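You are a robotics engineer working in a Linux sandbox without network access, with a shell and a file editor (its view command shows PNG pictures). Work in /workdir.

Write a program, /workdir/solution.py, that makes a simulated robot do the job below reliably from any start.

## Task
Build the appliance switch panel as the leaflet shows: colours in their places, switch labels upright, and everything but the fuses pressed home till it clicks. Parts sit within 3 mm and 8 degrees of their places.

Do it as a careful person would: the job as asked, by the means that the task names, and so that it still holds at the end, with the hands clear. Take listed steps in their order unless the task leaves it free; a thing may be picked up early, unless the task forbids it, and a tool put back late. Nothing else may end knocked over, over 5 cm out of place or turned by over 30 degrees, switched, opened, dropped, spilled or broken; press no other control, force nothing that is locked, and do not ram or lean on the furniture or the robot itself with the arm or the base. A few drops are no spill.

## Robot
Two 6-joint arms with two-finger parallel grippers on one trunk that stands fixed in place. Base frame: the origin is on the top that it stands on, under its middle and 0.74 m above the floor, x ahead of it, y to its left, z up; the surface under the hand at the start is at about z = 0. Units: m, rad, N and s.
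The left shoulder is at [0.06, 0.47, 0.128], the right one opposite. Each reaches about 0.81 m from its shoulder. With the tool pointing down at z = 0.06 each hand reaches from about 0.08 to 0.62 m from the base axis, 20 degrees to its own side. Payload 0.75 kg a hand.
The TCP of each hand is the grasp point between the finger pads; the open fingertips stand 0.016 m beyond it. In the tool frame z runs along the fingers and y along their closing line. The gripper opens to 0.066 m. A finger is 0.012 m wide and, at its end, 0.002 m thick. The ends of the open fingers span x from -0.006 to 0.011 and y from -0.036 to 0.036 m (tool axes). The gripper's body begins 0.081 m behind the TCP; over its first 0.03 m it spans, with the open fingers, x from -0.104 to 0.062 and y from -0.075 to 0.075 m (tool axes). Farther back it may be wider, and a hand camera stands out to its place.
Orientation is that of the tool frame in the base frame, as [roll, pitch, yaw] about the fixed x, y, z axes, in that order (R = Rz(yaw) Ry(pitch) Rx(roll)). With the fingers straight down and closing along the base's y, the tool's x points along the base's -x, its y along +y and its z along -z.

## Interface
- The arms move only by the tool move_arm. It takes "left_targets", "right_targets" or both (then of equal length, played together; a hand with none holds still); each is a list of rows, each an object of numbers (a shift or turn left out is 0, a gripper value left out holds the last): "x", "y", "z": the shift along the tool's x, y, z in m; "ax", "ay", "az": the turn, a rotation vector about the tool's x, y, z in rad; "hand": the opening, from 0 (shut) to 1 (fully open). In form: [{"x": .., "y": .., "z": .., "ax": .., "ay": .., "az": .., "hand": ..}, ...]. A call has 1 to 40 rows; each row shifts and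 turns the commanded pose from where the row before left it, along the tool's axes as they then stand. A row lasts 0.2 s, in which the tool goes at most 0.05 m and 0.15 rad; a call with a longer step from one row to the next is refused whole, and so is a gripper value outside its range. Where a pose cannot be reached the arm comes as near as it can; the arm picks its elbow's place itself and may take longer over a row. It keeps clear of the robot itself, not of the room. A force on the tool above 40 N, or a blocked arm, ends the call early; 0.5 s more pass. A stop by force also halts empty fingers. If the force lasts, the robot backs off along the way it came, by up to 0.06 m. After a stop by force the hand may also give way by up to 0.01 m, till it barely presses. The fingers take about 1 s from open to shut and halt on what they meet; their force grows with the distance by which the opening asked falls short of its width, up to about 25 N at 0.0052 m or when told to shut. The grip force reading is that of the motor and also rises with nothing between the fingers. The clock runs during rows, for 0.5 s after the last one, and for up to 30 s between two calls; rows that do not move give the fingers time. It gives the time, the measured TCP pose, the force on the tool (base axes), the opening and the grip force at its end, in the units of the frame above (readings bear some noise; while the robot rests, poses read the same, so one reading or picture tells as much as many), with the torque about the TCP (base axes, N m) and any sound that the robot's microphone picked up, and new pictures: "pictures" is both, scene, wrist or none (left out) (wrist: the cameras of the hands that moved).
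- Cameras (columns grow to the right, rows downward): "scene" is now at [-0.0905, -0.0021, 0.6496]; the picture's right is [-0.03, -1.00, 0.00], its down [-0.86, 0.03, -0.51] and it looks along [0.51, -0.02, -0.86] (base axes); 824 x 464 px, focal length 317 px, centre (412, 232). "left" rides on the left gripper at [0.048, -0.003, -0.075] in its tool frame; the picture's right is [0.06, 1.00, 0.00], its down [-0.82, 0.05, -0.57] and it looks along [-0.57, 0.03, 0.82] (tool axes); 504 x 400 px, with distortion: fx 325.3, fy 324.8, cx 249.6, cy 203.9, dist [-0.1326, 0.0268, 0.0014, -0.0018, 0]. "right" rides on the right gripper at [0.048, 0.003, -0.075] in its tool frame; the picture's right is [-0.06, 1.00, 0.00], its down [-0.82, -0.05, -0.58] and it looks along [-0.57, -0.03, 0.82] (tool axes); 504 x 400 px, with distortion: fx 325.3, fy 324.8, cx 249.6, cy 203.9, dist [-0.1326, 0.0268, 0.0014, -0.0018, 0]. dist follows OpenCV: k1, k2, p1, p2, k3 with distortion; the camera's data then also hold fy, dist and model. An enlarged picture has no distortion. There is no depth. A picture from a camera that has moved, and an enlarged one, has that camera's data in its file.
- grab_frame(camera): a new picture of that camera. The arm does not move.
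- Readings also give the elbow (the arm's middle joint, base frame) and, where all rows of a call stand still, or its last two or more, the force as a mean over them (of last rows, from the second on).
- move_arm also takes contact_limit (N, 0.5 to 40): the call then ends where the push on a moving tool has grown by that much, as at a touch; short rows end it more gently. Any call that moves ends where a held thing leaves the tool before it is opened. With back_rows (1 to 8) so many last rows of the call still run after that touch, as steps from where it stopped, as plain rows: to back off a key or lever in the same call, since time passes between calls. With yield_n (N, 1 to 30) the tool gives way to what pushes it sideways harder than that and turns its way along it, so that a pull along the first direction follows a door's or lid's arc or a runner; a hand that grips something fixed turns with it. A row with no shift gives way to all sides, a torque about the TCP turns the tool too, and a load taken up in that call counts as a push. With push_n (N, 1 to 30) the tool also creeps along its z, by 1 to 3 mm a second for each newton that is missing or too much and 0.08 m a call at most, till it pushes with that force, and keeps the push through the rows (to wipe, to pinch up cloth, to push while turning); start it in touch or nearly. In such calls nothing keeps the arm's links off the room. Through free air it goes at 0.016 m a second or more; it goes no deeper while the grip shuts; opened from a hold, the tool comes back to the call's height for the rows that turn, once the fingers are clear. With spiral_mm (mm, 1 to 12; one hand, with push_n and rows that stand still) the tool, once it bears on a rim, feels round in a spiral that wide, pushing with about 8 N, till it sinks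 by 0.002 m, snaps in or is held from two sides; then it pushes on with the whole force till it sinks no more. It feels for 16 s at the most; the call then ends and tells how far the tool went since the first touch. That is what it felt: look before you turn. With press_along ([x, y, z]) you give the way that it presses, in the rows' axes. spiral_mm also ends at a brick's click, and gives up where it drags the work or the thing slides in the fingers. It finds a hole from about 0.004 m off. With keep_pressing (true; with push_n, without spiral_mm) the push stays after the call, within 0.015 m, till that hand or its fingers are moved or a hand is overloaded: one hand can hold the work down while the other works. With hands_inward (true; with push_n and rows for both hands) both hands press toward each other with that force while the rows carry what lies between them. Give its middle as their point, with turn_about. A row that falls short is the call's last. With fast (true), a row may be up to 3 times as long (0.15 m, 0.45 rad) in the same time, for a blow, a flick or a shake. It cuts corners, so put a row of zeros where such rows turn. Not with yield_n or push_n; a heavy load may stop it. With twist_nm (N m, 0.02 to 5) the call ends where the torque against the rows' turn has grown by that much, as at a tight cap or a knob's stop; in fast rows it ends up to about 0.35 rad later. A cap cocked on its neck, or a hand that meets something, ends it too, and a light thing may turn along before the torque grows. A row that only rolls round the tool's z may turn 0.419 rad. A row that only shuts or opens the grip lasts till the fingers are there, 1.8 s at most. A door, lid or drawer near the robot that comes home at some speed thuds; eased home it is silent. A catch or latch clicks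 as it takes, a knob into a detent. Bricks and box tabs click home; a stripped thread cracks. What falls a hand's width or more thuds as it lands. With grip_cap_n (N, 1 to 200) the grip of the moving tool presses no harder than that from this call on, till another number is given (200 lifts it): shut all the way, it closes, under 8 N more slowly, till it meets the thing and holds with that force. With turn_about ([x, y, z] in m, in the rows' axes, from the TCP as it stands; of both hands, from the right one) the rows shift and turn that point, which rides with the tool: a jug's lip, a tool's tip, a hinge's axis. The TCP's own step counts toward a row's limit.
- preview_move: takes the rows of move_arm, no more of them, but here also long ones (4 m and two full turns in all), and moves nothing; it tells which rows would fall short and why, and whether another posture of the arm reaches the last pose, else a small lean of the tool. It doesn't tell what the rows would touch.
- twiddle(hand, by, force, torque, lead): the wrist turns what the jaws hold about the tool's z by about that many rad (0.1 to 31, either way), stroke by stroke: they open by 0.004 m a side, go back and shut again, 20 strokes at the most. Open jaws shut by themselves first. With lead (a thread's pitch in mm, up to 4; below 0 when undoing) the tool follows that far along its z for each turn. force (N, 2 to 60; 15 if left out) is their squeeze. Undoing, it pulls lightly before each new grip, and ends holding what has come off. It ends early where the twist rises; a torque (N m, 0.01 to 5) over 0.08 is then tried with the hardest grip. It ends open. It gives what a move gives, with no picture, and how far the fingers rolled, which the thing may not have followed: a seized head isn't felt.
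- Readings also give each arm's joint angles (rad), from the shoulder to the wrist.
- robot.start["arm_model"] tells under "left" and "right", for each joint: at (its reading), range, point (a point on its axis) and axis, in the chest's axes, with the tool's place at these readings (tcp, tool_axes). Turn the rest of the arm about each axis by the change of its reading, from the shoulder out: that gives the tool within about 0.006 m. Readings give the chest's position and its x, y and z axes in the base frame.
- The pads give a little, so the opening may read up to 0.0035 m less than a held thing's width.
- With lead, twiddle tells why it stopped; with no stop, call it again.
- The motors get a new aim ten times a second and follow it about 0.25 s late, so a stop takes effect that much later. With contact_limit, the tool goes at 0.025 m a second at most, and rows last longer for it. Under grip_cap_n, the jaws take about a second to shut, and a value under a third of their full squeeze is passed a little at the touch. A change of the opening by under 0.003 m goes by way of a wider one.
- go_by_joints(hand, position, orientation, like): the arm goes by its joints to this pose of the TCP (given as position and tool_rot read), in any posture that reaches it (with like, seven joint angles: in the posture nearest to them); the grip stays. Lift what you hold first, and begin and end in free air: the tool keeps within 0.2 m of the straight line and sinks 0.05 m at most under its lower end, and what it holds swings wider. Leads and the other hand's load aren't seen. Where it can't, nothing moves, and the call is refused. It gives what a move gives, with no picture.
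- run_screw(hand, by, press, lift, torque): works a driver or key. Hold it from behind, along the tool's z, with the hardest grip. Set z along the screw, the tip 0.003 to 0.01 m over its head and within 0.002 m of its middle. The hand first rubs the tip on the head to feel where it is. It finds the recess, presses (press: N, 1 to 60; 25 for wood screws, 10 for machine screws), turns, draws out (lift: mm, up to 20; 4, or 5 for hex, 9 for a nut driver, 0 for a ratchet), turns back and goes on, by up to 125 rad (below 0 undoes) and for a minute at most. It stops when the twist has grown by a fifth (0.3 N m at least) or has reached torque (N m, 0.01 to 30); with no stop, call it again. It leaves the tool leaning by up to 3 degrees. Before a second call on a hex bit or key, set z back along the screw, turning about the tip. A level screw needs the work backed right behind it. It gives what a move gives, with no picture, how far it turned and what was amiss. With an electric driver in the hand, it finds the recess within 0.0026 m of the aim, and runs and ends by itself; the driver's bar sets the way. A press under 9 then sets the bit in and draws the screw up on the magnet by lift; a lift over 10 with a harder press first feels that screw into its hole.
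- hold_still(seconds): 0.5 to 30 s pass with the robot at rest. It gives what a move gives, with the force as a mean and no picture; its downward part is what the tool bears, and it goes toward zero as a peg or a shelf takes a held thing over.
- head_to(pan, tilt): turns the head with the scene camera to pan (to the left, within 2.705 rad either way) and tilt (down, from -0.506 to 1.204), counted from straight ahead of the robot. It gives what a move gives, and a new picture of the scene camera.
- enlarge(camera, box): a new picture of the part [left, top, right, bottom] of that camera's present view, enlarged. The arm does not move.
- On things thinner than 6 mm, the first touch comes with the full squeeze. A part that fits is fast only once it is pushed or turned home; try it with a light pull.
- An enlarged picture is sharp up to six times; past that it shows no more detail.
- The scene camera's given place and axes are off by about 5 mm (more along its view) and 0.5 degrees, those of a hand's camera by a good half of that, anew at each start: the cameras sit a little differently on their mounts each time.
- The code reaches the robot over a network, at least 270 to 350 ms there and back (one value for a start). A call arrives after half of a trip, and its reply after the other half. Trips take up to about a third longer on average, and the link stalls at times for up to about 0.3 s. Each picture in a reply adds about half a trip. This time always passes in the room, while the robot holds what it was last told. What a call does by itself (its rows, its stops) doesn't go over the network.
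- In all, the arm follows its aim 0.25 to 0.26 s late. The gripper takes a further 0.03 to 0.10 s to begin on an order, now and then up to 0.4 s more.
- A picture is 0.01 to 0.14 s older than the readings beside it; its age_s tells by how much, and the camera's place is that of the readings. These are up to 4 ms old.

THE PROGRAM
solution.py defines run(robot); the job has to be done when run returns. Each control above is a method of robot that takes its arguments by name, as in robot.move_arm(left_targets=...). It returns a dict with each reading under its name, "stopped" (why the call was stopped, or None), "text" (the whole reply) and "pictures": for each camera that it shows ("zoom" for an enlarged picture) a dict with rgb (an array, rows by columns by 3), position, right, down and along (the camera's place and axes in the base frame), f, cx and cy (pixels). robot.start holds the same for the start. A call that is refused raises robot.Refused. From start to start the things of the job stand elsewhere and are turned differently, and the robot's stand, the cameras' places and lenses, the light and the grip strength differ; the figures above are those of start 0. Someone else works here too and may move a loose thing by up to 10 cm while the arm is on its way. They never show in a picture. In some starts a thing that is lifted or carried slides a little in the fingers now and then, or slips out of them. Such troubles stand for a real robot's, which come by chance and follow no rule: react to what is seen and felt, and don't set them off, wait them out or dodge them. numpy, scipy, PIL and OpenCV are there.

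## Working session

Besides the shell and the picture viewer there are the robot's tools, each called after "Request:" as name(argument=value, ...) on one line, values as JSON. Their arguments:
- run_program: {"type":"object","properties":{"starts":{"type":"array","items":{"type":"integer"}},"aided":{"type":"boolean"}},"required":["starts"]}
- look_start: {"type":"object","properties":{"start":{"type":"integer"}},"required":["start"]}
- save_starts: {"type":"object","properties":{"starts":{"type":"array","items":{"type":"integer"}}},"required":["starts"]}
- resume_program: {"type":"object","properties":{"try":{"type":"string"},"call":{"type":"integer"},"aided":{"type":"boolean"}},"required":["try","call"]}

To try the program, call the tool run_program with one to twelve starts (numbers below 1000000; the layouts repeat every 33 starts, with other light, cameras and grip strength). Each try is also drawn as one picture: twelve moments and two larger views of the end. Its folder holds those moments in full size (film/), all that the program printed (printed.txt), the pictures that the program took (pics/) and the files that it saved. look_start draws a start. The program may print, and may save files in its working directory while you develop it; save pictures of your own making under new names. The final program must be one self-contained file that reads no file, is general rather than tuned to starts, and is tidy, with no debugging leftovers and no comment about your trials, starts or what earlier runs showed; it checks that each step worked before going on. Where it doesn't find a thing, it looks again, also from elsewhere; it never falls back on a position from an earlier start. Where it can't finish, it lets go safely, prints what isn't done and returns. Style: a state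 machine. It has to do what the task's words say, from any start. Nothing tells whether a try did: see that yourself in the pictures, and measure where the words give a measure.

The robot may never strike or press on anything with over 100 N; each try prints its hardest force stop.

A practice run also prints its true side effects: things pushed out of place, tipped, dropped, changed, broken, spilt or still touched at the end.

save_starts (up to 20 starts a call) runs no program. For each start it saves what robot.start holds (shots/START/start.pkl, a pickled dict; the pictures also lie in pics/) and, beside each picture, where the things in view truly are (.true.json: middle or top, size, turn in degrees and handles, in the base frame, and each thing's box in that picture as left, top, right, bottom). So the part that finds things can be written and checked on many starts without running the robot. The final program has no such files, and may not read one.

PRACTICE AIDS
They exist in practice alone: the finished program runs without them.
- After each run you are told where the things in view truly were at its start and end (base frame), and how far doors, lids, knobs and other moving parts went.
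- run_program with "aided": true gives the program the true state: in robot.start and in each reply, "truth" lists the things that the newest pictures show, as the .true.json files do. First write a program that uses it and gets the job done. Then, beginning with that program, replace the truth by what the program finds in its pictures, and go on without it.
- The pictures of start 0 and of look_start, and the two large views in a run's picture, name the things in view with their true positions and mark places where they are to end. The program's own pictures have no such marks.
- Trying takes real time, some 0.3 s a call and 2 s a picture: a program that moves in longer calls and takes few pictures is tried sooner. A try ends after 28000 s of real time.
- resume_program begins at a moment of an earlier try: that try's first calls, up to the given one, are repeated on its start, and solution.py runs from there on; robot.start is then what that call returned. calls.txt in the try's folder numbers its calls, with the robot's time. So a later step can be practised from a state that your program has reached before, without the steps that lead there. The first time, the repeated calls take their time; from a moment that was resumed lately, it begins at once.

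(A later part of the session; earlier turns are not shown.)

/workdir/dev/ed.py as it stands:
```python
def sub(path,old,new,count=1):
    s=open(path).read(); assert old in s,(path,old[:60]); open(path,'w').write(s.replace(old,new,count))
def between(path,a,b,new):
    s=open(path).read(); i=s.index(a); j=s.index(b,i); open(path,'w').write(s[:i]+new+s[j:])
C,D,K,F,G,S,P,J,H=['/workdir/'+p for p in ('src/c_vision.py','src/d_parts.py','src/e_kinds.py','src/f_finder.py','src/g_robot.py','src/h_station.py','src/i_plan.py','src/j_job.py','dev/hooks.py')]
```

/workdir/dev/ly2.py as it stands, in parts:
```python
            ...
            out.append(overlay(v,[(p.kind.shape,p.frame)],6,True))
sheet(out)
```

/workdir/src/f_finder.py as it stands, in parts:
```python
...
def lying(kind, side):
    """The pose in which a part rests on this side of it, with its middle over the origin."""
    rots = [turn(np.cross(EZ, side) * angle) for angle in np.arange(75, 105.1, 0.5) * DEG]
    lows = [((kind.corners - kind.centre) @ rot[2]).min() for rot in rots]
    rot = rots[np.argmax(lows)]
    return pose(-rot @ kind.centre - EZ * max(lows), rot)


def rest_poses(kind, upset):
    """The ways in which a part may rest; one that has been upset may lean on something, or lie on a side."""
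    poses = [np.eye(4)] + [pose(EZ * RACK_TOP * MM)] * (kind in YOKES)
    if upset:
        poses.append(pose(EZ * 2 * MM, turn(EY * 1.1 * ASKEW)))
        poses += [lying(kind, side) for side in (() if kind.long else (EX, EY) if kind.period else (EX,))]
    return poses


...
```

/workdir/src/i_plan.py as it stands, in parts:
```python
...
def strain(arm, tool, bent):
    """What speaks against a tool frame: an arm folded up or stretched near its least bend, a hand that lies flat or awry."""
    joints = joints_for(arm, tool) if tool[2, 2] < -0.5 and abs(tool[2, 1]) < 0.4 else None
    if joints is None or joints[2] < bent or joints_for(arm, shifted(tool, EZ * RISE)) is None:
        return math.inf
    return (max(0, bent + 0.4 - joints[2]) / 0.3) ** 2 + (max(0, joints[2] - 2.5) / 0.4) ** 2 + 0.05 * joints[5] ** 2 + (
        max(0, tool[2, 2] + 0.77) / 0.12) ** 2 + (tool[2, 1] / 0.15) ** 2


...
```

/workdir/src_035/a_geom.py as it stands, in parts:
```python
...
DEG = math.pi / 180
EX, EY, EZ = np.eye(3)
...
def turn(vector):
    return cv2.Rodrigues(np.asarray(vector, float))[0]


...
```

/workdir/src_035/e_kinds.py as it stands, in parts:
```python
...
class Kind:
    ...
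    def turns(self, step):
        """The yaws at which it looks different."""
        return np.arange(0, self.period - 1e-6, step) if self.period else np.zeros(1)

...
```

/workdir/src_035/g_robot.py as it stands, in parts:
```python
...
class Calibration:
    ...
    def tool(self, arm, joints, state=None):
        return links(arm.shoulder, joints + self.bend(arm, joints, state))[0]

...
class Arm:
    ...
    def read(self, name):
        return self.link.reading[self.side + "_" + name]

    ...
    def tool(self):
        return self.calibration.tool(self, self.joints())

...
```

```bash
cd /workdir; free -m; ps aux --sort=-rss | head -5; (ulimit -v 3000000; timeout 250 python3 -u dev/ly2.py 2>&1 | tail -30)
```

```text
               total        used        free      shared  buff/cache   available
Mem:            3984         226        3852          13          60        3758
Swap:              0           0           0
USER       PID %CPU %MEM    VSZ   RSS TTY      STAT START   TIME COMMAND
root         1  0.5  0.3  67428 14992 ?        S<Ll Dec22   5:12 /process_api --firecracker-init --addr 0.0.0.0:2024 --max-ws-buffer-size 32768 --block-local-connections --log-vsock-port 5002 --control-vsock-port 5001 --listen-vsock-port 2024 --tcp-readiness-only --auth-required
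agent    11914  0.0  0.1   7112  4236 ?        R    06:12   0:00 ps aux --sort=-rss
agent      595  0.0  0.0   6068  3548 ?        Ss   Dec22   0:01 bash /dev/fd/3
[('switch', 'green', [659, 261, -1]), ('switch', 'orange', [193, 266, -1]), ('switch', 'yellow', [395, 257, 0]), ('switch', 'blue', [470, 25, 0]), ('barrel', 'orange', [194, 53, 0])]
{('switch', 'orange'): 1, ('switch', 'blue'): 1, ('switch', 'green'): 1, ('switch', 'yellow'): 1, ('barrel', 'orange'): 1, ('barrel', 'blue'): 1, ('barrel', 'green'): 1, ('barrel', 'yellow'): 1, ('switch cover', 'white'): 1, ('fuse cover', 'white'): 1, ('fuse', 'brown'): 2, ('fuse', 'black'): 1, ('fuse', 'red'): 1, ('cap', 'black'): 4}
1462.6443385071238 orange [[0.272 0.08  0.015]]
0 0.31358027706839176 [0.257 0.077 0.02 ] 0.010172319863703413 [[0.02, -1.0, -0.0], [1.0, 0.02, 0.0], [-0.0, -0.0, 1.0]]
Traceback (most recent call last):
  File "/workdir/dev/ly2.py", line 20, in <module>
    out.append(overlay(v,[(p.kind.shape,p.frame)],6,True))
               ~~~~~~~^^^^^^^^^^^^^^^^^^^^^^^^^^^^^^^^^^^
  File "<string>", line 14, in overlay
numpy._core._exceptions._ArrayMemoryError: Unable to allocate 1.78 GiB for an array with shape (5568, 14316, 3) and data type float64
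```

```bash
cd /workdir; cat src/c_vision.py
```

```text
# ---------------------------------------------------------------- edge models

class Shape:
    """A rigid thing as edges that a camera can see and convex solids that hide edges. Built in mm."""

    def __init__(self, spacing):
        self.spacing = spacing
        self.rows = np.zeros((0, 16))
        self.walls = []
        self.solids = []
        self.corners = []

    def _add(self, points, along, face_a, face_b, bright, weight):
        n = len(points)
        parts = [np.broadcast_to(p, (n, 3)) for p in (np.asarray(points) * MM, along, face_a, face_b, bright)]
        self.rows = np.vstack([self.rows, np.column_stack(parts + [np.full(n, weight)])])

    def line(self, a, b, face_a, face_b, bright=(0, 0, 0), weight=1.0, count=None):
        """A straight edge between two faces; bright points to its brighter side where that is known."""
        a, b = np.array(a, float), np.array(b, float)
        n = count or max(2, round(norm(b - a) / self.spacing))
        share = (np.arange(n) + 1.0) / (n + 1)
        self._add(a + share[:, None] * (b - a), unit(b - a), face_a, face_b, bright, weight)

    def rect(self, centre, size, faces=((0, 1), (0, 1)), bright=0, weight=1.0, rot=None):
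        """A level rectangle between two faces, each given by the outward and upward part of its normal."""
        rot = np.eye(3) if rot is None else rot
        half = np.array([size[0], size[1], 0.0]) / 2
        for out, side in ((EX, EY), (-EX, EY), (EY, EX), (-EY, EX)):
            self.line(centre + rot @ ((out - side) * half), centre + rot @ ((out + side) * half),
                      *(rot @ (out * a + EZ * b) for a, b in faces), rot @ out * bright, weight)

    def ring(self, centre, diameter, faces=((0, 1), (0, 1)), bright=0, weight=1.0):
        n = max(12, round(math.pi * diameter / self.spacing))
        angle = (np.arange(n) + 0.5) * 2 * math.pi / n
        out = np.column_stack([np.cos(angle), np.sin(angle), np.zeros(n)])
        self._add(centre + out * diameter / 2, np.cross(EZ, out), *(out * a + EZ * b for a, b in faces),
                  out * bright, weight)

    def posts(self, size, low, high, weight=1.0, bevel=0.0):
        """The four upright edges of a box, each split in two by a bevel."""
        for sx, sy in product((-1, 1), repeat=2):
            x, y, slant = sx * size[0] / 2, sy * size[1] / 2, unit(np.array([sx, sy, 0.0]))
            edges = [(x, y - sy * bevel, EX * sx, slant), (x - sx * bevel, y, slant, EY * sy)]
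            for x, y, face_a, face_b in edges if bevel else [(x, y, EX * sx, EY * sy)]:
                self.line((x, y, low), (x, y, high), face_a, face_b, weight=weight)

    def wall(self, diameter, low, high, weight=1.0, at=(0, 0)):
        """The wall of an upright cylinder, whose outline depends on the viewpoint."""
        n = max(2, round((high - low) / self.spacing))
        heights = low + (np.arange(n) + 1.0) / (n + 1) * (high - low)
        self.walls.append((np.array([at[0], at[1], 0.0]) * MM, diameter / 2 * MM, heights * MM, weight))

    def tier(self, size, low, high, under=0.0, over=0.0, weight=1.0, at=(0, 0)):
        """A drum (size is its diameter) or a box with bevels at its foot and top; None leaves that end bare."""
        rim = self.ring if np.isscalar(size) else self.rect
        size, slant, levels = np.array(size, float), math.sqrt(0.5), []
        for z, bevel, up in ((low, under, -1), (high, over, 1)):
            if bevel:
                rim((*at, z), size - 2 * bevel, ((0, up), (slant, slant * up)), weight=weight)
                rim((*at, z - up * bevel), size, ((1, 0), (slant, slant * up)), weight=weight)
            elif bevel is not None:
                rim((*at, z), size, ((0, up), (1, 0)), weight=weight)
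            levels += [(z, size - 2 * (bevel or 0)), (z - up * (bevel or 0), size)]
        if size.ndim:
            self.posts(size, levels[1][0], levels[3][0], weight, min(over or under or 0, 0.5))
            outline = np.array(list(product((-0.5, 0.5), repeat=2)))
        else:
            self.wall(size, levels[1][0], levels[3][0], weight, at)
            outline = np.array([(math.cos(a), math.sin(a)) for a in np.arange(16) * math.pi / 8]) / 2
        self.solid([(*(point + at), z) for z, width in levels for point in outline * width])

    def solid(self, points):
        points = np.asarray(points, float) * MM
        self.solids.append(np.unique(ConvexHull(points).equations.round(7), axis=0))
        self.corners.append(points)

    def box(self, size, low, high, at=(0, 0)):
        self.solid([(at[0] + sx * size[0] / 2, at[1] + sy * size[1] / 2, z)
                    for sx, sy, z in product((-1, 1), (-1, 1), (low, high))])

    def join(self, other, frame):
        """Takes in another upright shape at this frame."""
        rows = other.rows.copy()
        rows[:, :15] = (rows[:, :15].reshape(-1, 3) @ frame[:3, :3].T).reshape(-1, 15)
        rows[:, :3] += frame[:3, 3]
        self.rows = np.vstack([self.rows, rows])
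        self.walls += [(carry(frame, at), *rest) for at, *rest in other.walls]
        self.solids += [planes @ inverse(frame) for planes in other.solids]
        self.corners += [carry(frame, points) for points in other.corners]
        return self

    def edges(self, eye):
        """Rows of point, direction, two faces, bright side and weight that face the eye."""
        sight = unit(eye - self.rows[:, :3])
        facing = np.sort([(sight * self.rows[:, 6:9]).sum(1), (sight * self.rows[:, 9:12]).sum(1)], axis=0)
        alike = (self.rows[:, 6:9] * self.rows[:, 9:12]).sum(1)
        rows = self.rows.copy()
        rows[(facing[0] > 0.1) & (alike > 0.5) & (alike < 0.9), 15] *= 0.25
        found = [rows[facing[1] > np.where(alike > 0.9, 0.12, 0.0)]]
        for at, radius, heights, weight in self.walls:
            away = norm((eye - at)[:2])
            if away < 1.2 * radius:
                continue
            for sign in (-1, 1):
                angle = math.atan2(*(eye - at)[1::-1]) + sign * math.acos(radius / away)
                rows = np.zeros((len(heights), 16))
                rows[:, :3] = at + radius * np.array([math.cos(angle), math.sin(angle), 0]) + heights[:, None] * EZ
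                rows[:, 3:6], rows[:, 15] = EZ, weight
                found.append(rows)
        return np.vstack(found)

    def hides(self, eye, points, margin):
        """Which of the points lie behind the solids, grown by margin, as seen from the eye."""
        return self.meets(eye, points - eye, margin) < 1

    def meets(self, eye, rays, margin=0.0):
        """At what share of its length each ray from the eye meets the solids, grown by margin; 1 if it doesn't."""
        first, ways = np.ones(len(rays)), unit(rays)
        for planes, corners in zip(self.solids, self.corners):
            middle = corners.mean(0)
            radius = np.linalg.norm(corners - middle, axis=1).max() + 2 * abs(margin)
            near = (ways @ (middle - eye)) ** 2 > norm(middle - eye) ** 2 - radius ** 2
            rate = rays[near] @ planes[:, :3].T
            rate[np.abs(rate) < 1e-12] = 1e-12
            reach = -(planes[:, :3] @ eye + planes[:, 3] - margin) / rate
            enter = np.where(rate < 0, reach, 0).max(1)
            first[near] = np.minimum(first[near], np.where(enter < np.where(rate > 0, reach, 9).min(1), enter, 1))
        return first

    def distance(self, points, limit):
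        """How far each point lies outside the solids, up to limit; too little near their edges, never too much."""
        out = np.full(len(points), limit)
        every = np.vstack(self.corners)
        close = np.flatnonzero(((points > every.min(0) - limit) & (points < every.max(0) + limit)).all(1))
        for planes, corners in zip(self.solids, self.corners) if len(close) else ():
            near = close[((points[close] > corners.min(0) - limit) & (points[close] < corners.max(0) + limit)).all(1)]
            out[near] = np.minimum(out[near], (points[near] @ planes[:, :3].T + planes[:, 3]).max(1))
        return out


class View:
    """A picture with its lens and the frame of its camera (x right, y down, z ahead)."""

    def __init__(self, picture, frame):
        self.rgb = np.ascontiguousarray(picture["rgb"])
        self.soft = cv2.GaussianBlur(self.rgb.astype(np.float32), (0, 0), 0.7)
        self.focal = np.array([picture["f"], picture.get("fy", picture["f"])], float)
        self.centre = np.array([picture["cx"], picture["cy"]], float) - 0.5
        self.dist = np.array(picture["dist"], float) if picture.get("dist") is not None else np.zeros(5)
        self.size = np.array(self.rgb.shape[1::-1])
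        self.frame = frame
        self._maps = None

    @property
    def eye(self):
        return self.frame[:3, 3]

    def crop(self, pixel, radius):
        """The part of this view round a pixel, and where its corner lies."""
        left, top = np.clip(np.round(pixel - radius), 0, self.size - 8).astype(int)
        right, bottom = np.clip(np.round(pixel + radius), (left + 8, top + 8), self.size).astype(int)
        part = copy.copy(self)
        part.rgb, part.soft = self.rgb[top:bottom, left:right], self.soft[top:bottom, left:right]
        part.centre, part.size, part._maps = self.centre - (left, top), np.array([right - left, bottom - top]), None
        return part, np.s_[top:bottom, left:right]

    def scale(self, point):
        """Pixels to the metre at a point."""
        return self.focal[0] / max((point - self.eye) @ self.frame[:3, 2], 0.02)

    def outline(self, things, grow=0):
        """A mask of the pixels that these pairs of shape and frame cover, grown by so many pixels."""
        mask = np.zeros(self.size[::-1], np.uint8)
        for shape, frame in things:
            for corners in shape.corners:
                points = carry(frame, corners)
                depth = (points - self.eye) @ self.frame[:3, 2]
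                if depth.max() > 0.02 and depth.min() < 0.02:
                    front, back = points[depth >= 0.02, None], points[depth < 0.02]
                    share = (depth[depth >= 0.02, None] - 0.02) / (depth[depth >= 0.02, None] - depth[depth < 0.02])
                    points = np.vstack([front[:, 0], (front + share[..., None] * (back - front)).reshape(-1, 3)])
                if depth.max() > 0.02:
                    hull = cv2.convexHull(np.round(self.project(points) * 8).astype(np.int32))
                    cv2.fillConvexPoly(mask, hull, 1, shift=3)
        return grown(mask, grow)

    def project(self, points):
        local = (np.atleast_2d(points) - self.eye) @ self.frame[:3, :3]
        x, y = np.clip(local[:, :2] / np.maximum(local[:, 2:], 1e-4), -4, 4).T
        k1, k2, p1, p2, _ = self.dist
        r2 = x * x + y * y
        radial = 1 + k1 * r2 + k2 * r2 * r2
        bent = np.column_stack([x * radial + 2 * p1 * x * y + p2 * (r2 + 2 * x * x),
                                y * radial + p1 * (r2 + 2 * y * y) + 2 * p2 * x * y])
        return bent * self.focal + self.centre

    def rays(self, pixels):
        plain = (np.atleast_2d(pixels) - self.centre) / self.focal
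        plain = cv2.undistortPoints(plain[:, None, :].astype(np.float64), np.eye(3), self.dist)[:, 0]
        return unit(np.column_stack([plain, np.ones(len(plain))])) @ self.frame[:3, :3].T

    def on_level(self, pixels, height):
        rays = self.rays(pixels)
        return self.eye + rays * (height - self.eye[2]) / np.minimum(rays[:, 2:], -1e-3)

    def inside(self, pixels, border=3):
        return ((pixels > border) & (pixels < self.size - 1 - border)).all(-1)

    def colours(self, pixels):
        pixels = np.asarray(pixels, np.float32)
        grid = pixels.reshape(len(pixels), -1, 2)
        out = cv2.remap(self.soft, grid[..., 0], grid[..., 1], cv2.INTER_LINEAR, borderMode=cv2.BORDER_REPLICATE)
        return out.reshape(pixels.shape[:-1] + (3,))

    def edge_maps(self):
        """How edge-like each pixel is across twelve directions: brightening, then either way."""
        if self._maps is None:
            gx, gy = (cv2.Sobel(self.soft, -1, *d, ksize=3, scale=1 / 8) for d in ((1, 0), (0, 1)))
            floor = edge_floor(self.soft.mean(2))
            total = np.sqrt((gx * gx + gy * gy).mean(2)) + 1e-3
            rising, falling, either = [], [], []
            for angle in np.arange(12) * math.pi / 12:
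                slope = gx * math.cos(angle) + gy * math.sin(angle)
                size = np.sqrt((slope * slope).mean(2))
                like = (size / total) ** 8 * size ** 2 / (size ** 2 + 2 * floor ** 2)
                up = slope.sum(2) > 0
                for maps, layer in ((rising, like * up), (falling, like * ~up), (either, like)):
                    maps.append(cv2.GaussianBlur(layer.astype(np.float32), (0, 0), 1.6))
            self._maps = np.array(rising + falling + either)
        return self._maps


def grown(mask, pixels):
    disc = cv2.getStructuringElement(cv2.MORPH_ELLIPSE, (2 * round(abs(pixels)) + 1,) * 2)
    return (cv2.dilate if pixels > 0 else cv2.erode)(mask.astype(np.uint8), disc).astype(bool)


def edge_floor(brightness):
    return 1.0 + 0.016 * brightness


class Trace:
    """The edge points of a shape that one view should show, and where the picture has edges near them."""

    def __init__(self, view, shape, frame, blockers=()):
        eye = carry(inverse(frame), view.eye)
        rows = shape.edges(eye)
        rows = rows[~shape.hides(eye, rows[:, :3], -0.25 * MM)]
        points = carry(frame, rows[:, :3])
        keep = view.inside(view.project(points)) & ((points - view.eye) @ view.frame[:3, 2] > 0.02)
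        for other, place, margin in blockers:
            back = inverse(place)
            keep[keep] = ~other.hides(carry(back, view.eye), carry(back, points[keep]), margin)
        self.view, self.rows = view, rows[keep]
        self.place(frame)

    def place(self, frame):
        view, rot = self.view, frame[:3, :3]
        self.points = carry(frame, self.rows[:, :3])
        self.pixels = view.project(self.points)
        run = view.project(self.points + self.rows[:, 3:6] @ rot.T * 1e-4) - self.pixels
        self.along = unit(run)
        self.across = self.along[:, ::-1] * (1, -1)
        side = view.project(self.points + self.rows[:, 12:15] @ rot.T * 1e-4) - self.pixels
        self.sign = np.sign((side * self.across).sum(1).round(9))
        self.weight = self.rows[:, 15]

    def measure(self, reach):
        """Offset to the likeliest edge within reach pixels of each point, and how clear that edge is."""
        steps = np.arange(-math.ceil(reach) - 2, math.ceil(reach) + 2.1, 0.5)
        line = self.pixels[:, None] + steps[None, :, None] * self.across[:, None]
        profile = sum(self.view.colours(line + k * self.along[:, None]) for k in (-1.5, 0, 1.5)) / 3
        slope = profile[:, 2:] - profile[:, :-2]
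        size = np.sqrt((slope * slope).mean(2))
        floor = edge_floor(profile[:, 1:-1].mean(2))
        left, mid, right = size[:, :-2], size[:, 1:-1], size[:, 2:]
        offset = steps[2:-2] + 0.25 * (left - right) / np.minimum(left - 2 * mid + right, -1e-6)
        clear = mid ** 2 / (mid ** 2 + 2 * floor[:, 1:-1] ** 2) * (mid >= left) * (mid > right)
        clear *= self.sign[:, None] * slope[:, 1:-1].sum(2) >= 0
        merit = clear * (mid + 1e-6) ** 0.3 * np.exp(-(steps[2:-2] / reach) ** 2) * (np.abs(offset) < reach + 0.5)
        best = (np.arange(len(merit)), merit.argmax(1))
        found = merit[best] > 0
        return offset[best] * found, clear[best] * found

    def slopes(self, pivot):
        """Pixels across each edge for a shift of the shape and a turn about the pivot."""
        view = self.view
        local = (self.points - view.eye) @ view.frame[:3, :3]
        side = self.across * view.focal / local[:, 2:]
        shift = np.column_stack([side, -(side * local[:, :2]).sum(1) / local[:, 2]]) @ view.frame[:3, :3].T
        return np.hstack([shift, np.cross(self.points - pivot, shift)])


class Fit:
    """A fitted frame, the share of its expected edges that were found and what they tell about it."""

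    def __init__(self, frame, share=0.0, count=0, told=None):
        self.frame, self.share, self.count = frame, share, count
        self.told = np.zeros((6, 6)) if told is None else told


def belief(shift, angle, axes=None):
    """The information matrix of a guess that is good to these spreads along and about the axes."""
    axes = np.kron(np.eye(2), np.eye(3) if axes is None else axes)
    spread = np.r_[np.broadcast_to(shift, 3), np.broadcast_to(angle, 3)]
    return axes @ np.diag(spread ** -2.0) @ axes.T


def refine(views, shape, frame, trust, guess=None, blockers=(), reaches=(5, 3, 2, 1.5)):
    """Moves the frame till the shape's edges lie on those of the views; trust ties it to the guess."""
    guess = frame if guess is None else guess
    fit = Fit(frame)
    for reach in reaches:
        traces = [t for t in (Trace(v, shape, frame, blockers) for v in views) if len(t.rows)]
        if not traces:
            return Fit(frame)
        for _ in range(3):
            slopes = np.vstack([t.slopes(frame[:3, 3]) for t in traces])
            offset, clear = np.hstack([t.measure(reach) for t in traces])
            weight = np.hstack([t.weight for t in traces])
            step, pull = np.zeros(6), trust @ gap(frame, guess)
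            for _ in range(4):
                miss = offset - slopes @ step
                scale = 0.3 * reach
                vote = weight * clear / (1 + (miss / scale) ** 2) ** 1.5 / (3 * scale) ** 2
                told = (slopes.T * vote) @ slopes
                step = np.linalg.solve(told + trust, (slopes.T * vote) @ offset + pull)
            frame = nudged(frame, step)
            for trace in traces:
                trace.place(frame)
        hit = np.minimum(1.5 * clear, 1) * np.exp(-(miss / 1.2) ** 2)
        fit = Fit(frame, float(hit @ weight / weight.sum()), len(weight), told)
    return fit


def slide(view, shape, frame, blockers, reach):
    """The best score of the shape's edges when slid up to reach pixels, and the frame swung there."""
    trace = Trace(view, shape, frame, blockers)
    if len(trace.rows) < 12:
        return 0.0, frame
    pick = np.linspace(0, len(trace.rows) - 1, min(len(trace.rows), 260)).astype(int)
    sign = trace.sign[pick]
    across = trace.across[pick] * np.where(sign < 0, -1, 1)[:, None]
    layer = np.round(np.arctan2(across[:, 1], across[:, 0]) * 12 / math.pi).astype(int) % 24
    layer = np.where(sign == 0, 24 + layer % 12, layer)
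    maps, reach = view.edge_maps(), int(reach)
    score = np.zeros((2 * reach + 1, 2 * reach + 1), np.float32)
    width, height = view.size
    for (u, v), k, weight in zip(np.round(trace.pixels[pick]).astype(int), layer, trace.weight[pick]):
        u0, v0 = max(u - reach, 0), max(v - reach, 0)
        u1, v1 = min(u + reach + 1, width), min(v + reach + 1, height)
        score[v0 - v + reach:v1 - v + reach, u0 - u + reach:u1 - u + reach] += weight * maps[k, v0:v1, u0:u1]
    dv, du = np.unravel_index(score.argmax(), score.shape)
    middle = trace.pixels.mean(0)
    before, after = view.rays([middle, middle + (du - reach, dv - reach)])
    swing = pose(view.eye) @ pose(rot=turn(np.cross(before, after))) @ pose(-view.eye)
    return float(score.max() / trace.weight[pick].sum()), swing @ frame


def search(views, shape, guess, trust, reach, blockers=(), rolls=(0,), depths=(0,), starts=None, keep=3):
    """Finds the shape near the guess: slides it over the first view, then refines the best places."""
    view, tried = views[0], []
    for start, roll, depth in product(starts or [guess], rolls, depths):
        sight = unit(start[:3, 3] - view.eye)
        tried.append(slide(view, shape, nudged(start, np.r_[sight * depth, sight * roll]), blockers, reach))
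    tried.sort(key=lambda t: -t[0])
    fits = [refine(views, shape, frame, trust, guess, blockers) for _, frame in tried[:keep]]
    return max(fits, key=lambda f: f.share)




def likeness(view, shape, frame, blockers):
    """The shape as this view shows it: with just the edges that are plain there, and with the print on its faces."""
    trace, back = Trace(view, shape, frame, blockers), inverse(frame)
    inner = grown(view.outline([(shape, frame)]), -3) & ~view.outline([blocker[:2] for blocker in blockers[:1]], 5)
    for u, v in np.round(trace.pixels).astype(int):
        inner[max(v - 3, 0):v + 4, max(u - 3, 0):u + 4] = False
    grey = view.soft.mean(2)
    v, u = np.nonzero(cv2.Canny(grey.astype(np.uint8), 25, 50, L2gradient=True) * inner)
    pick = np.unique(np.linspace(0, len(u) - 1, min(len(u) // 2, len(trace.rows) // 2)).astype(int))
    pixels = np.column_stack([u, v])[pick].astype(float)
    rows = np.zeros((len(pixels), 16))
    if len(pixels):
        slope = np.column_stack([cv2.Sobel(grey, -1, *way)[v[pick], u[pick]] for way in ((1, 0), (0, 1))])
        eye, rays = carry(back, view.eye), view.rays(pixels) @ frame[:3, :3]
        rows[:, :3] = eye + rays * shape.meets(eye, rays)[:, None]
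        rows[:, 12:15] = unit(view.rays(pixels + unit(slope)) @ frame[:3, :3] - rays)
        rows[:, 3:6], rows[:, 15] = np.cross(rays, rows[:, 12:15]), 1.0
    like = copy.copy(shape)
    like.walls, like.rows = [], np.vstack([trace.rows, rows[np.linalg.norm(rows[:, :3], axis=1) < 0.2]])
    like.rows[:, 6:9] = like.rows[:, 9:12] = unit(carry(back, view.eye) - like.rows[:, :3])
    trace = Trace(view, like, frame, blockers)
    offset, clear = trace.measure(1.5)
    depth = np.linalg.norm(trace.points - view.eye, axis=1, keepdims=True)
    trace.rows[:, :3] = carry(back, view.eye + view.rays(trace.pixels + offset[:, None] * trace.across) * depth)
    like.rows = trace.rows[clear > 0.6]
    return like
```

```bash
cd /workdir; sed -i 's/out.append(overlay(v,\[(p.kind.shape,p.frame)\],6,True))/out.append(overlay(v.crop(px.mean(0),60)[0],[(p.kind.shape,p.frame)],4))/' dev/ly2.py; sed -i 's/^sheet(out)/sheet(out+[cv2.resize(v.crop(v.project((.27,.081,.015))[0],60)[0].rgb,None,fx=4,fy=4,interpolation=cv2.INTER_CUBIC)],W=1500)/' dev/ly2.py; timeout 250 python3 -u dev/ly2.py 2>&1 | tail -8; grep -n "def switch_shape" -A22 src/d_parts.py; grep -n "def yoke_rack_shape" -A12 src/d_parts.py
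```

```text
[('switch', 'green', [659, 261, -1]), ('switch', 'orange', [193, 266, -1]), ('switch', 'yellow', [395, 257, 0]), ('switch', 'blue', [470, 25, 0]), ('barrel', 'orange', [194, 53, 0])]
{('switch', 'orange'): 1, ('switch', 'blue'): 1, ('switch', 'green'): 1, ('switch', 'yellow'): 1, ('barrel', 'orange'): 1, ('barrel', 'blue'): 1, ('barrel', 'green'): 1, ('barrel', 'yellow'): 1, ('switch cover', 'white'): 1, ('fuse cover', 'white'): 1, ('fuse', 'brown'): 2, ('fuse', 'black'): 1, ('fuse', 'red'): 1, ('cap', 'black'): 4}
1462.6443385071238 orange [[0.272 0.08  0.015]]
0 0.31358027706839176 [0.257 0.077 0.02 ] 0.010172319863703413 [[0.02, -1.0, -0.0], [1.0, 0.02, 0.0], [-0.0, -0.0, 1.0]]
3 0.4085440045014087 [0.258 0.076 0.022] 11.886560382700125 [[0.23, 0.97, -0.13], [-0.96, 0.21, -0.16], [-0.13, 0.16, 0.98]]
82 0.3642695241694569 [0.269 0.073 0.02 ] 76.333185618937 [[0.23, -0.06, 0.97], [0.04, 1.0, 0.05], [-0.97, 0.03, 0.24]]
84 0.509172267254121 [0.274 0.081 0.014] 81.60407850669338 [[0.08, 0.14, 0.99], [-1.0, 0.04, 0.07], [-0.03, -0.99, 0.15]]
545.3660906212644 orange [[0.197 0.054 0.015]]
64:def switch_shape():
65-    """The white bar on the rocker lies toward +x."""
66-    shape = Shape(1.0)
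67-    shape.tier((32.1, 20), 0, 22, 0.5, None)
68-    shape.tier((38, 25), 22, 24)
69-    shape.tier((32.2, 22.1), 24, 35, None, 0.6)
70-    rocker = pose((0, 0, 38.1), turn(-EY * 5.7 * DEG))
71-    shape.rect(rocker[:3, 3], (26.2, 17), RIM, rot=rocker[:3, :3])
72-    shape.rect(carry(rocker, EX * 9.6), (4, 15), bright=-1, weight=2, rot=rocker[:3, :3])
73-    shape.solid(carry(rocker, list(product((-13.1, 13.1), (-8.5, 8.5), (0, -6)))))
74-    return shape
75-
76-
77-def fuse_shape():
78-    shape = Shape(0.8)
79-    shape.tier(10, 0, 7.3, 0.85, None, weight=0.5)
80-    shape.tier(10, 7.3, 31, None, None)
81-    shape.tier(10, 31, 38, None, 0.85)
82-    for z in (7.3, 31):
83-        shape.ring((0, 0, z), 10, ((1, 0), (1, 0)))
84-    return shape
85-
86-
101:def yoke_rack_shape():
102-    shape = Shape(2.0)
103-    shape.box((150, 104), 0, 5)
104-    for y in (-30, 30):
105-        shape.box((150, 12), 0, RACK_TOP - 0.5, at=(0, y))
106-    return shape
107-
108-
109-def leaflet_shape():
110-    """The origin is the middle of the leaflet's lower edge; it leans toward +x."""
111-    shape, slope = Shape(8.0), turn(-EY * 58 * DEG)
112-    shape.rect(slope @ EX * 153, (306, 425), bright=-1, rot=slope)
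113-    shape.solid([(x, y, z) for x, z in ((0, 0), (162.2, 259.5), (170, 259.5), (170, 0)) for y in (-212.5, 212.5)])
```

View /workdir/dev/m.png

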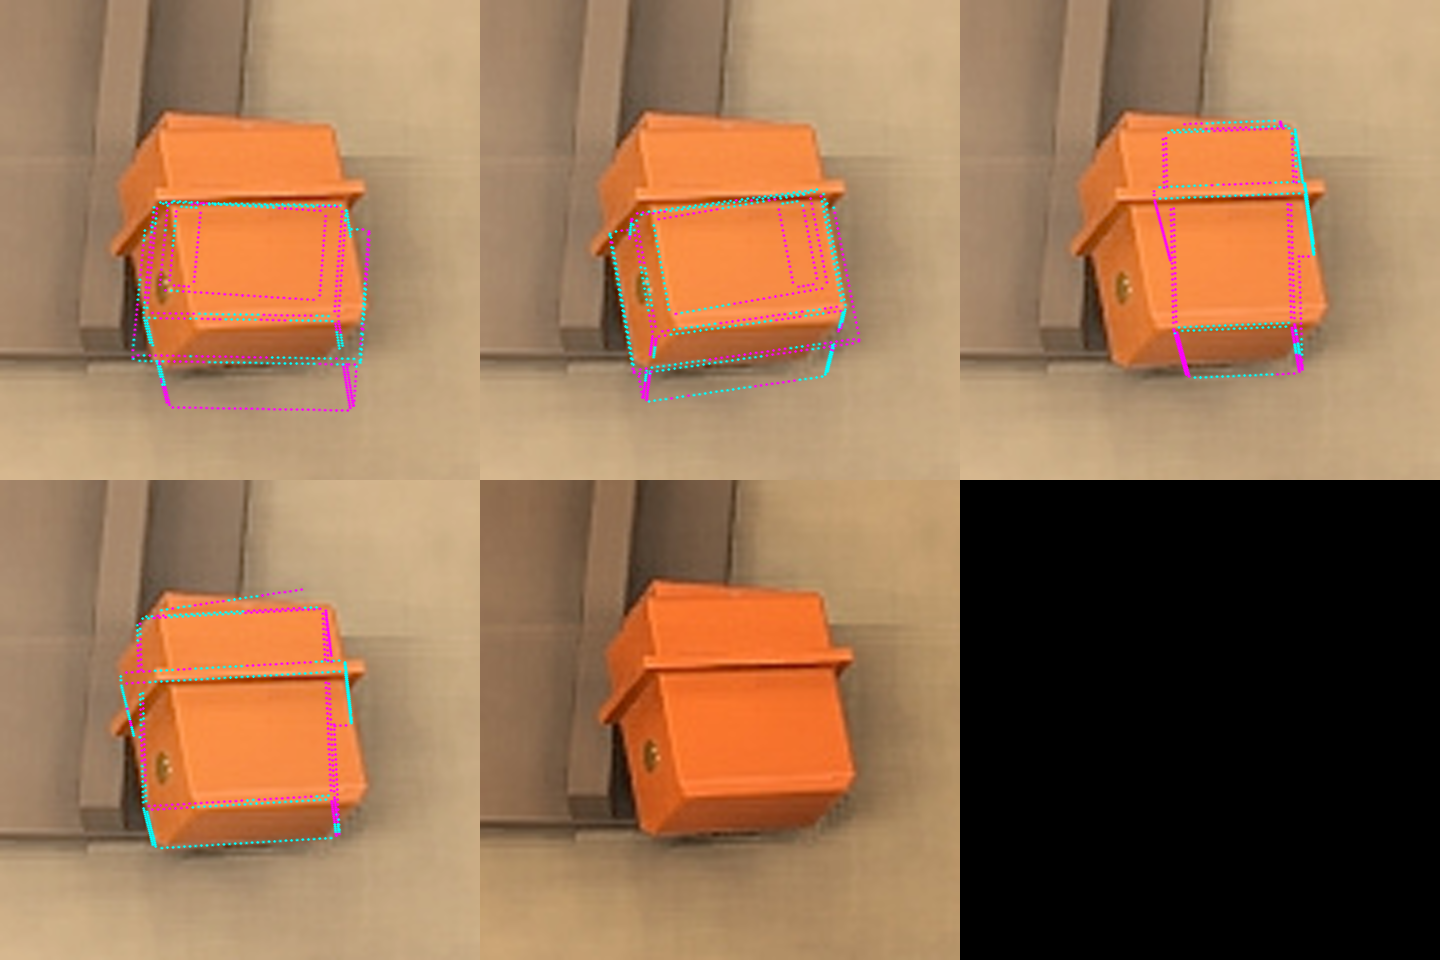

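```bash
cd /workdir; cat > /tmp/e.py <<'EOF'
exec(open('/workdir/dev/ed.py').read())
sub(F,"""        poses += [lying(kind, side) for side in (() if kind.long else (EX, EY) if kind.period else (EX,))]
""","""        rolls = () if kind.long else np.arange(0, 180, 22.5) * DEG if kind.period else (0,)
        poses += [lying(kind, turn(EZ * roll) @ EX) for roll in rolls]
""")
EOF
python3 /tmp/e.py; time timeout 250 python3 -u dev/ly2.py 2>&1 | tail -12
```

```text
1462.6443385071238 orange [[0.272 0.08  0.015]]
0 0.31358027706839176 [0.257 0.077 0.02 ] 0.010172319863703413 [[0.02, -1.0, -0.0], [1.0, 0.02, 0.0], [-0.0, -0.0, 1.0]]
3 0.4085440045014087 [0.258 0.076 0.022] 11.886560382700125 [[0.23, 0.97, -0.13], [-0.96, 0.21, -0.16], [-0.13, 0.16, 0.98]]
82 0.3642695241694569 [0.269 0.073 0.02 ] 76.333185618937 [[0.23, -0.06, 0.97], [0.04, 1.0, 0.05], [-0.97, 0.03, 0.24]]
80 0.4089622192900914 [0.262 0.08  0.019] 82.62788025199768 [[0.32, -0.92, -0.22], [0.2, -0.16, 0.97], [-0.93, -0.35, 0.13]]
80 0.5907459131600766 [0.268 0.079 0.022] 76.73551013396242 [[0.32, 0.03, 0.95], [-0.73, 0.65, 0.22], [-0.61, -0.76, 0.23]]
81 0.7391109002624628 [0.271 0.08  0.019] 78.41904132207223 [[0.28, 0.09, 0.96], [-0.87, 0.44, 0.21], [-0.4, -0.89, 0.2]]
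84 0.5091722672541207 [0.274 0.081 0.014] 81.60407850669351 [[0.08, 0.14, 0.99], [-1.0, 0.04, 0.07], [-0.03, -0.99, 0.15]]
81 0.4884791269178158 [0.271 0.079 0.019] 79.22641350836865 [[-0.16, 0.14, 0.98], [-0.92, -0.38, -0.1], [0.36, -0.91, 0.19]]
80 0.5391154221824368 [0.267 0.079 0.026] 74.54570978565145 [[-0.02, 0.33, 0.94], [-0.77, -0.61, 0.2], [0.64, -0.72, 0.27]]
80 0.45658505462574156 [0.267 0.084 0.024] 74.34517525547196 [[-0.2, 0.28, 0.94], [-0.3, -0.93, 0.21], [0.93, -0.24, 0.27]]
545.3660906212644 orange [[0.197 0.054 0.015]]
real	0m5.565s
user	0m5.361s
sys	0m0.336s
```

View /workdir/dev/m.png

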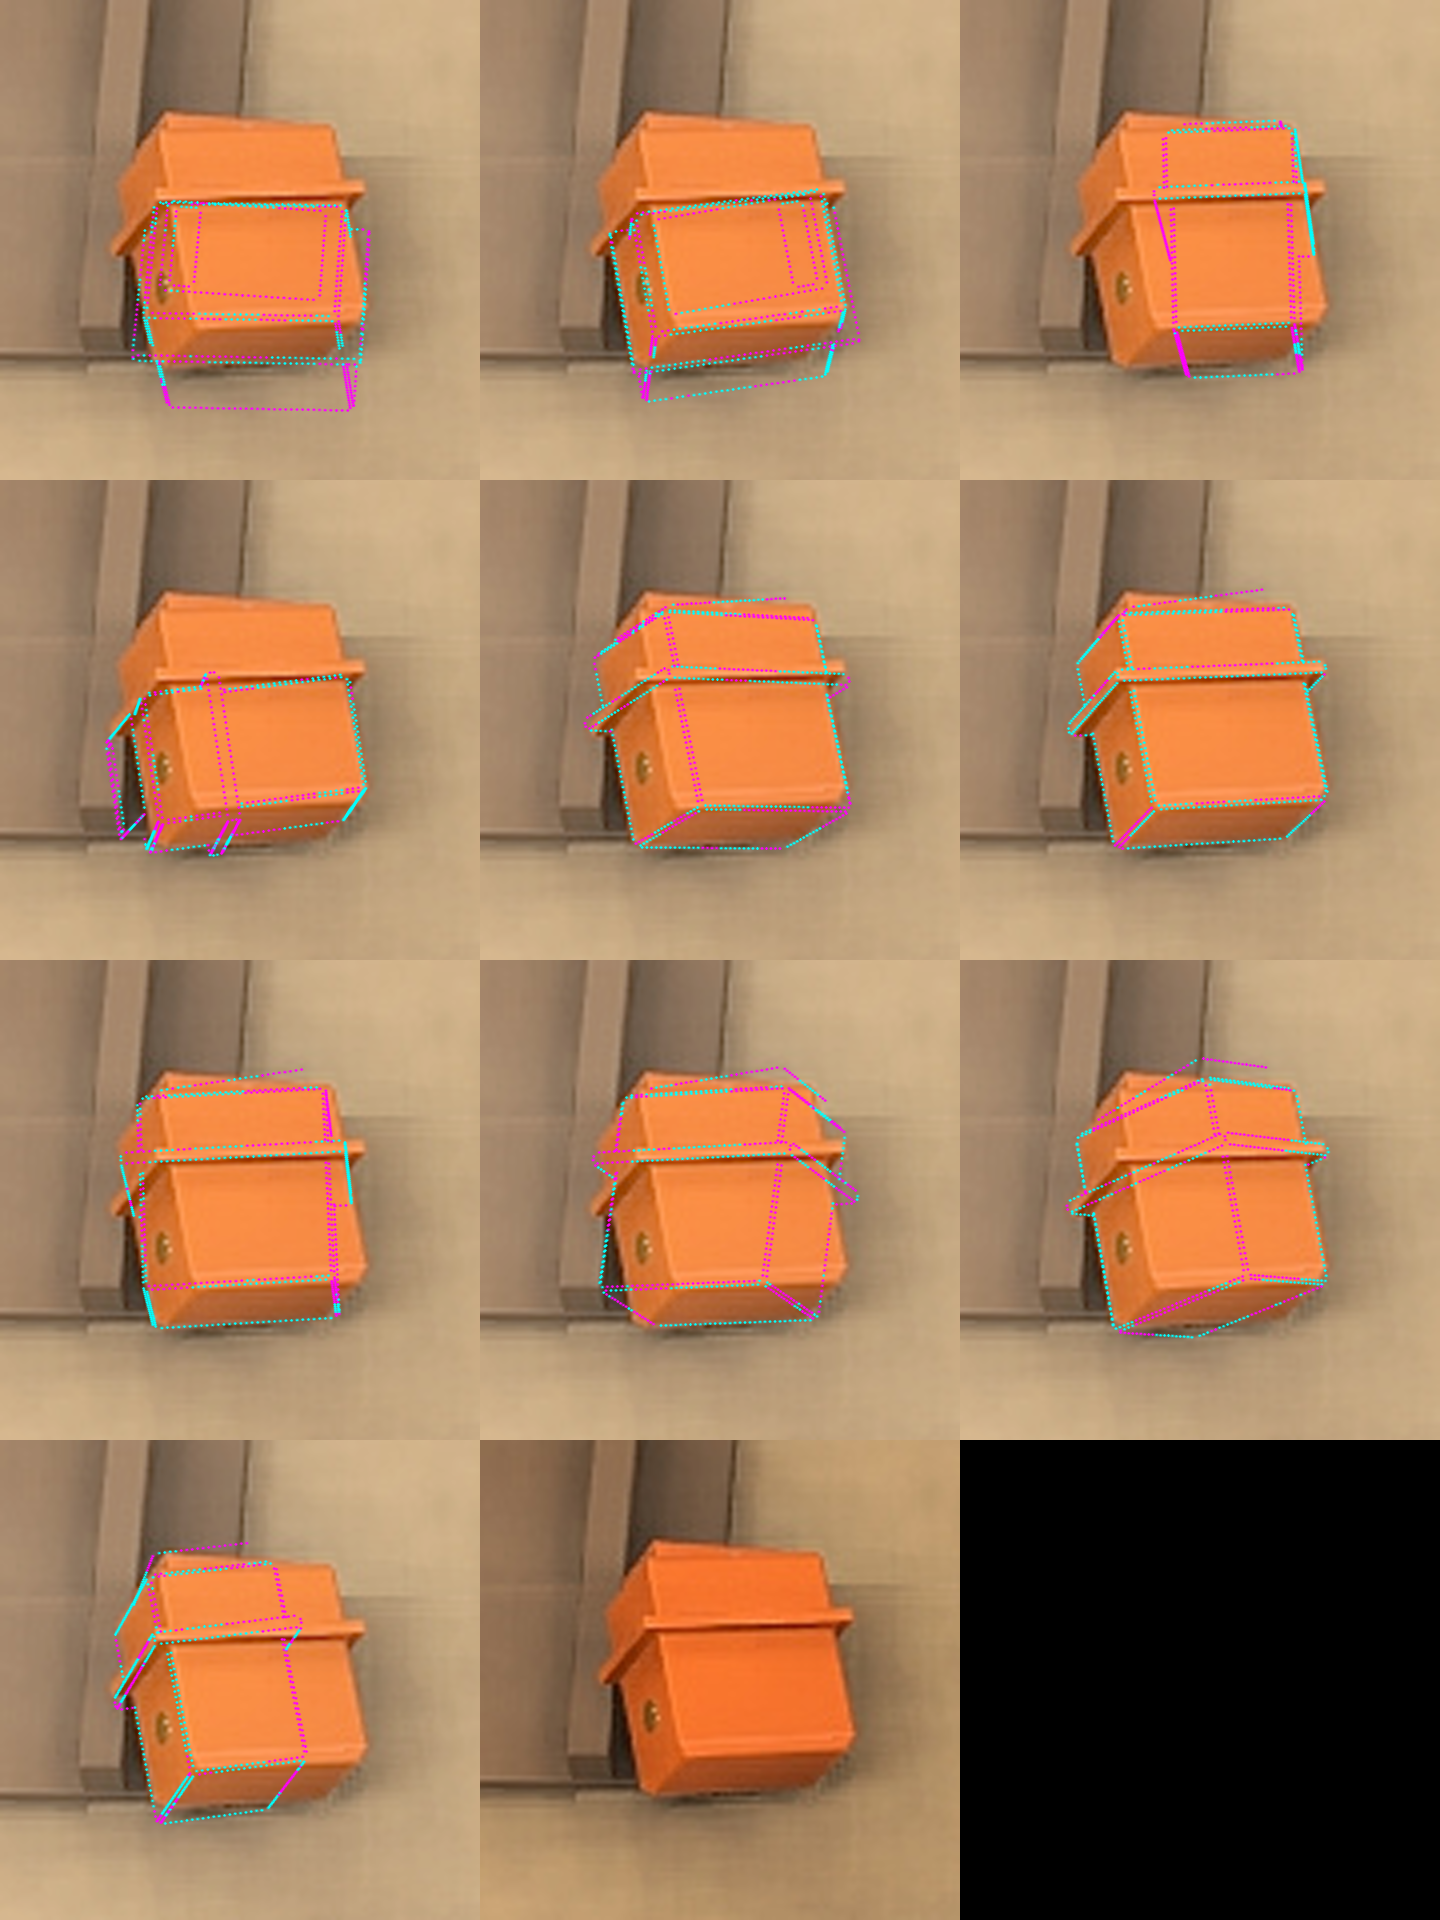

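```bash
cd /workdir; sed -n 1,63p src/d_parts.py; sed -n 114,158p src/d_parts.py; cat > /tmp/e.py <<'EOF'
exec(open('/workdir/dev/ed.py').read())
sub(F,"np.arange(0, 180, 22.5) * DEG if kind.period else (0,)","kind.turns(22.5 * DEG)")
sub(P,"abs(tool[2, 1]) < 0.4 else","abs(tool[2, 1]) < 0.55 else")
EOF
python3 /tmp/e.py; sed -i 's/^sheet(\[overlay.*//' dev/ly.py; time timeout 400 python3 -u dev/ly.py 2>&1 | tail -12 | cut -c1-250; grep -l "held False" runs/0{28,31,34,35}*/log.txt; ls runs | cut -c1-3 | uniq -c | tail -10
```

```text
# ---------------------------------------------------------------- the kit and its surroundings, in mm

SLOTS = (45, 15, -15, -45)
ROW = 37
DECK = 52
RACK_TOP = 14
RIM = ((0, 1), (1, 0))


def housing_shape():
    """The origin is the middle of the deck."""
    shape = Shape(3.0)
    shape.rect((0, 0, 0), (142, 176), RIM)
    shape.box((142, 176), -41, 0)
    shape.rect((0, 0, -41), (180, 220), RIM, weight=0.5)
    shape.box((180, 220), -DECK, -41)
    shape.box((22, 16), -36, -14, at=(0, -95))
    for x in (-ROW, ROW):
        shape.rect((x, 0, 0), (36, 120), bright=1)
    for y in SLOTS:
        shape.rect((0, y, 0), (9.2, 27.2), bright=-1, weight=2)
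    shape.spacing = 1.5
    for x, y, width in ((ROW, 68, 8), (ROW, -68, 5.4), (9 - ROW, 68, 5.4), (9 - ROW, -68, 8)):
        shape.tier(width, 0, 11, None, 1.5, weight=0.3, at=(x, y))
    return shape


def yoke_shape(fused):
    shape = Shape(2.0)
    shape.tier((46, 150), 0, 8)
    for y in SLOTS:
        if fused:
            shape.ring((0, y, 8), 18.2)
        else:
            shape.rect((0, y, 8), (32.6, 20.6))
        shape.rect((-21.1, y, 8), (3.6, 22))
    for y in (68, -68):
        shape.ring((0 if fused else 9, y, 8), 8.7 if (y > 0) == fused else 6.2)
    return shape


def cover_shape(fused):
    shape = Shape(2.0)
    shape.tier((52, 156), 0, 13)
    for y in SLOTS:
        if fused:
            shape.ring((0, y, 13), 22.6, bright=1)
        else:
            shape.rect((0, y, 13), (32.9, 23.1), bright=1)
    return shape


def barrel_shape():
    shape = Shape(1.0)
    shape.tier(18, 0, 22, 1.3, None)
    shape.tier(26, 22, 24, 0.4, 0.4)
    shape.tier(21, 24, 36, None, 0.8)
    shape.tier(16, 36, 41, None, 0.75)
    shape.ring((0, 0, 40.2), 10.8, ((-0.7, 0.7), (-0.7, 0.7)), bright=1)
    shape.ring((0, 0, 41), 12.4, ((0, 1), (-0.7, 0.7)))
    return shape


    return shape


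def block_shape(size, low, high):
    shape = Shape(1e3)
    shape.tier(size, low, high, None, None)
    return shape


def finger_shape(opening):
    """The outline of the fingertips in the tool's frame; opening in m."""
    shape = Shape(0.8)
    for sign in (1, -1):
        front, back, outer, flank, heel = (np.array([x, sign * (opening / MM / 2 + y), z]) for x, y, z in (
            (8.67, -0.13, 16), (-1.22, -0.2, 16), (8.67, 1.5, 16), (13.09, 12.05, -7), (-12.83, 3.03, -16.2)))
        shape.line(front, back, EX, EX, bright=EZ, count=12)
        shape.line(front, outer, EX, EX, bright=EZ, count=3)
        shape.line(outer, flank, EX, EX, bright=EZ, count=24)
        shape.line(back, heel, EX, EX, bright=-EX, count=24)
    return shape


def jaw_shape(opening):
    """What the fingers and their carriages hide, in the tool's frame; opening in m."""
    shape, half = Shape(1.0), opening / MM / 2
    sections = (((8.7, -1.2), (-0.1, 1.5), 16), ((23.3, -28.6), (7.4, 36.4), -60))
    for sign in (1, -1):
        shape.solid([(x, sign * (half + y), z) for xs, ys, z in sections for x in xs for y in ys])
        shape.box((44, 80), -70, -37, at=(-1, sign * (half + 45)))
    return shape


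def hand_points(opening):
    """Points on the outside of the hand in the tool's frame: those of the fingers, then those of the body."""
    fingers = []
    for z in (16, 10, 3, -5, -14, -24, -36, -50, -64):
        back, front = np.interp(-z, (-16, 16, 50), (-4, -14, -26)), np.interp(-z, (-16, 16, 50), (10, 16, 24))
        outer = np.interp(-z, (-16, 7, 30), (2, 12.5, 20))
        fingers += [(x, sign * (opening / MM / 2 + y), z) for sign in (1, -1) for y in (0, outer)
                    for x in np.linspace(back, front, 4)]
    body = list(product((-25, 25), np.linspace(-75, 75, 7), (-81, -111)))
    body += product((38, 62), (-12, 12), (-66, -88))
    body += product((-104, -80, -55), (-24, 24), (-100, -150))
    body += product((-32, 32), (-36, 36), (-135, -170, -200, -235))
    return np.array(fingers) * MM, np.array(body) * MM
fuse [(0.0, [0.0, 0.0, 19.0]), (3.3, [1.1, 0.0, 21.0]), (90.0, [0.0, 0.0, 5.0])]
cap [(0.0, [0.0, 0.0, 10.0]), (3.3, [0.6, 0.0, 12.0]), (90.0, [0.0, 0.0, 11.0])]
8.392396805 ['switch']
switch orange 0.7692152061765365 [0.271 0.08  0.019] 78.70026426789043 [[-0.28, -0.08, 0.96], [0.87, -0.44, 0.21], [0.41, 0.89, 0.2]]
8.096325874999998 ['switch']
switch orange 0.7691821080894936 [0.271 0.08  0.019] 78.69262934647188 [[-0.28, -0.08, 0.96], [0.87, -0.44, 0.21], [0.41, 0.89, 0.2]]
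l slot 48>-35 c10.6 0s
switch ['none', 'none', 'r bench 38>-45 c6.6 1s', 'none']
switch ['none', 'r bench -40>45 c16.2 3s', 'r bench 36>-50 c15.7 4s', 'none']
barrel ['none', 'none', 'r bench 35>-45 c6.4 1s', 'none']
fuse ['none', 'none', 'r bench 35>-55 c11.5 2s', 'none']
cap ['none', 'none', 'none', 'none']
runs/031_start38/log.txt
runs/035_start71/log.txt
      1 026
      1 027
      1 028
      1 029
      1 030
     12 031
      1 032
      1 033
     12 034
     12 035
real	0m27.781s
user	0m29.561s
sys	0m0.510s
```

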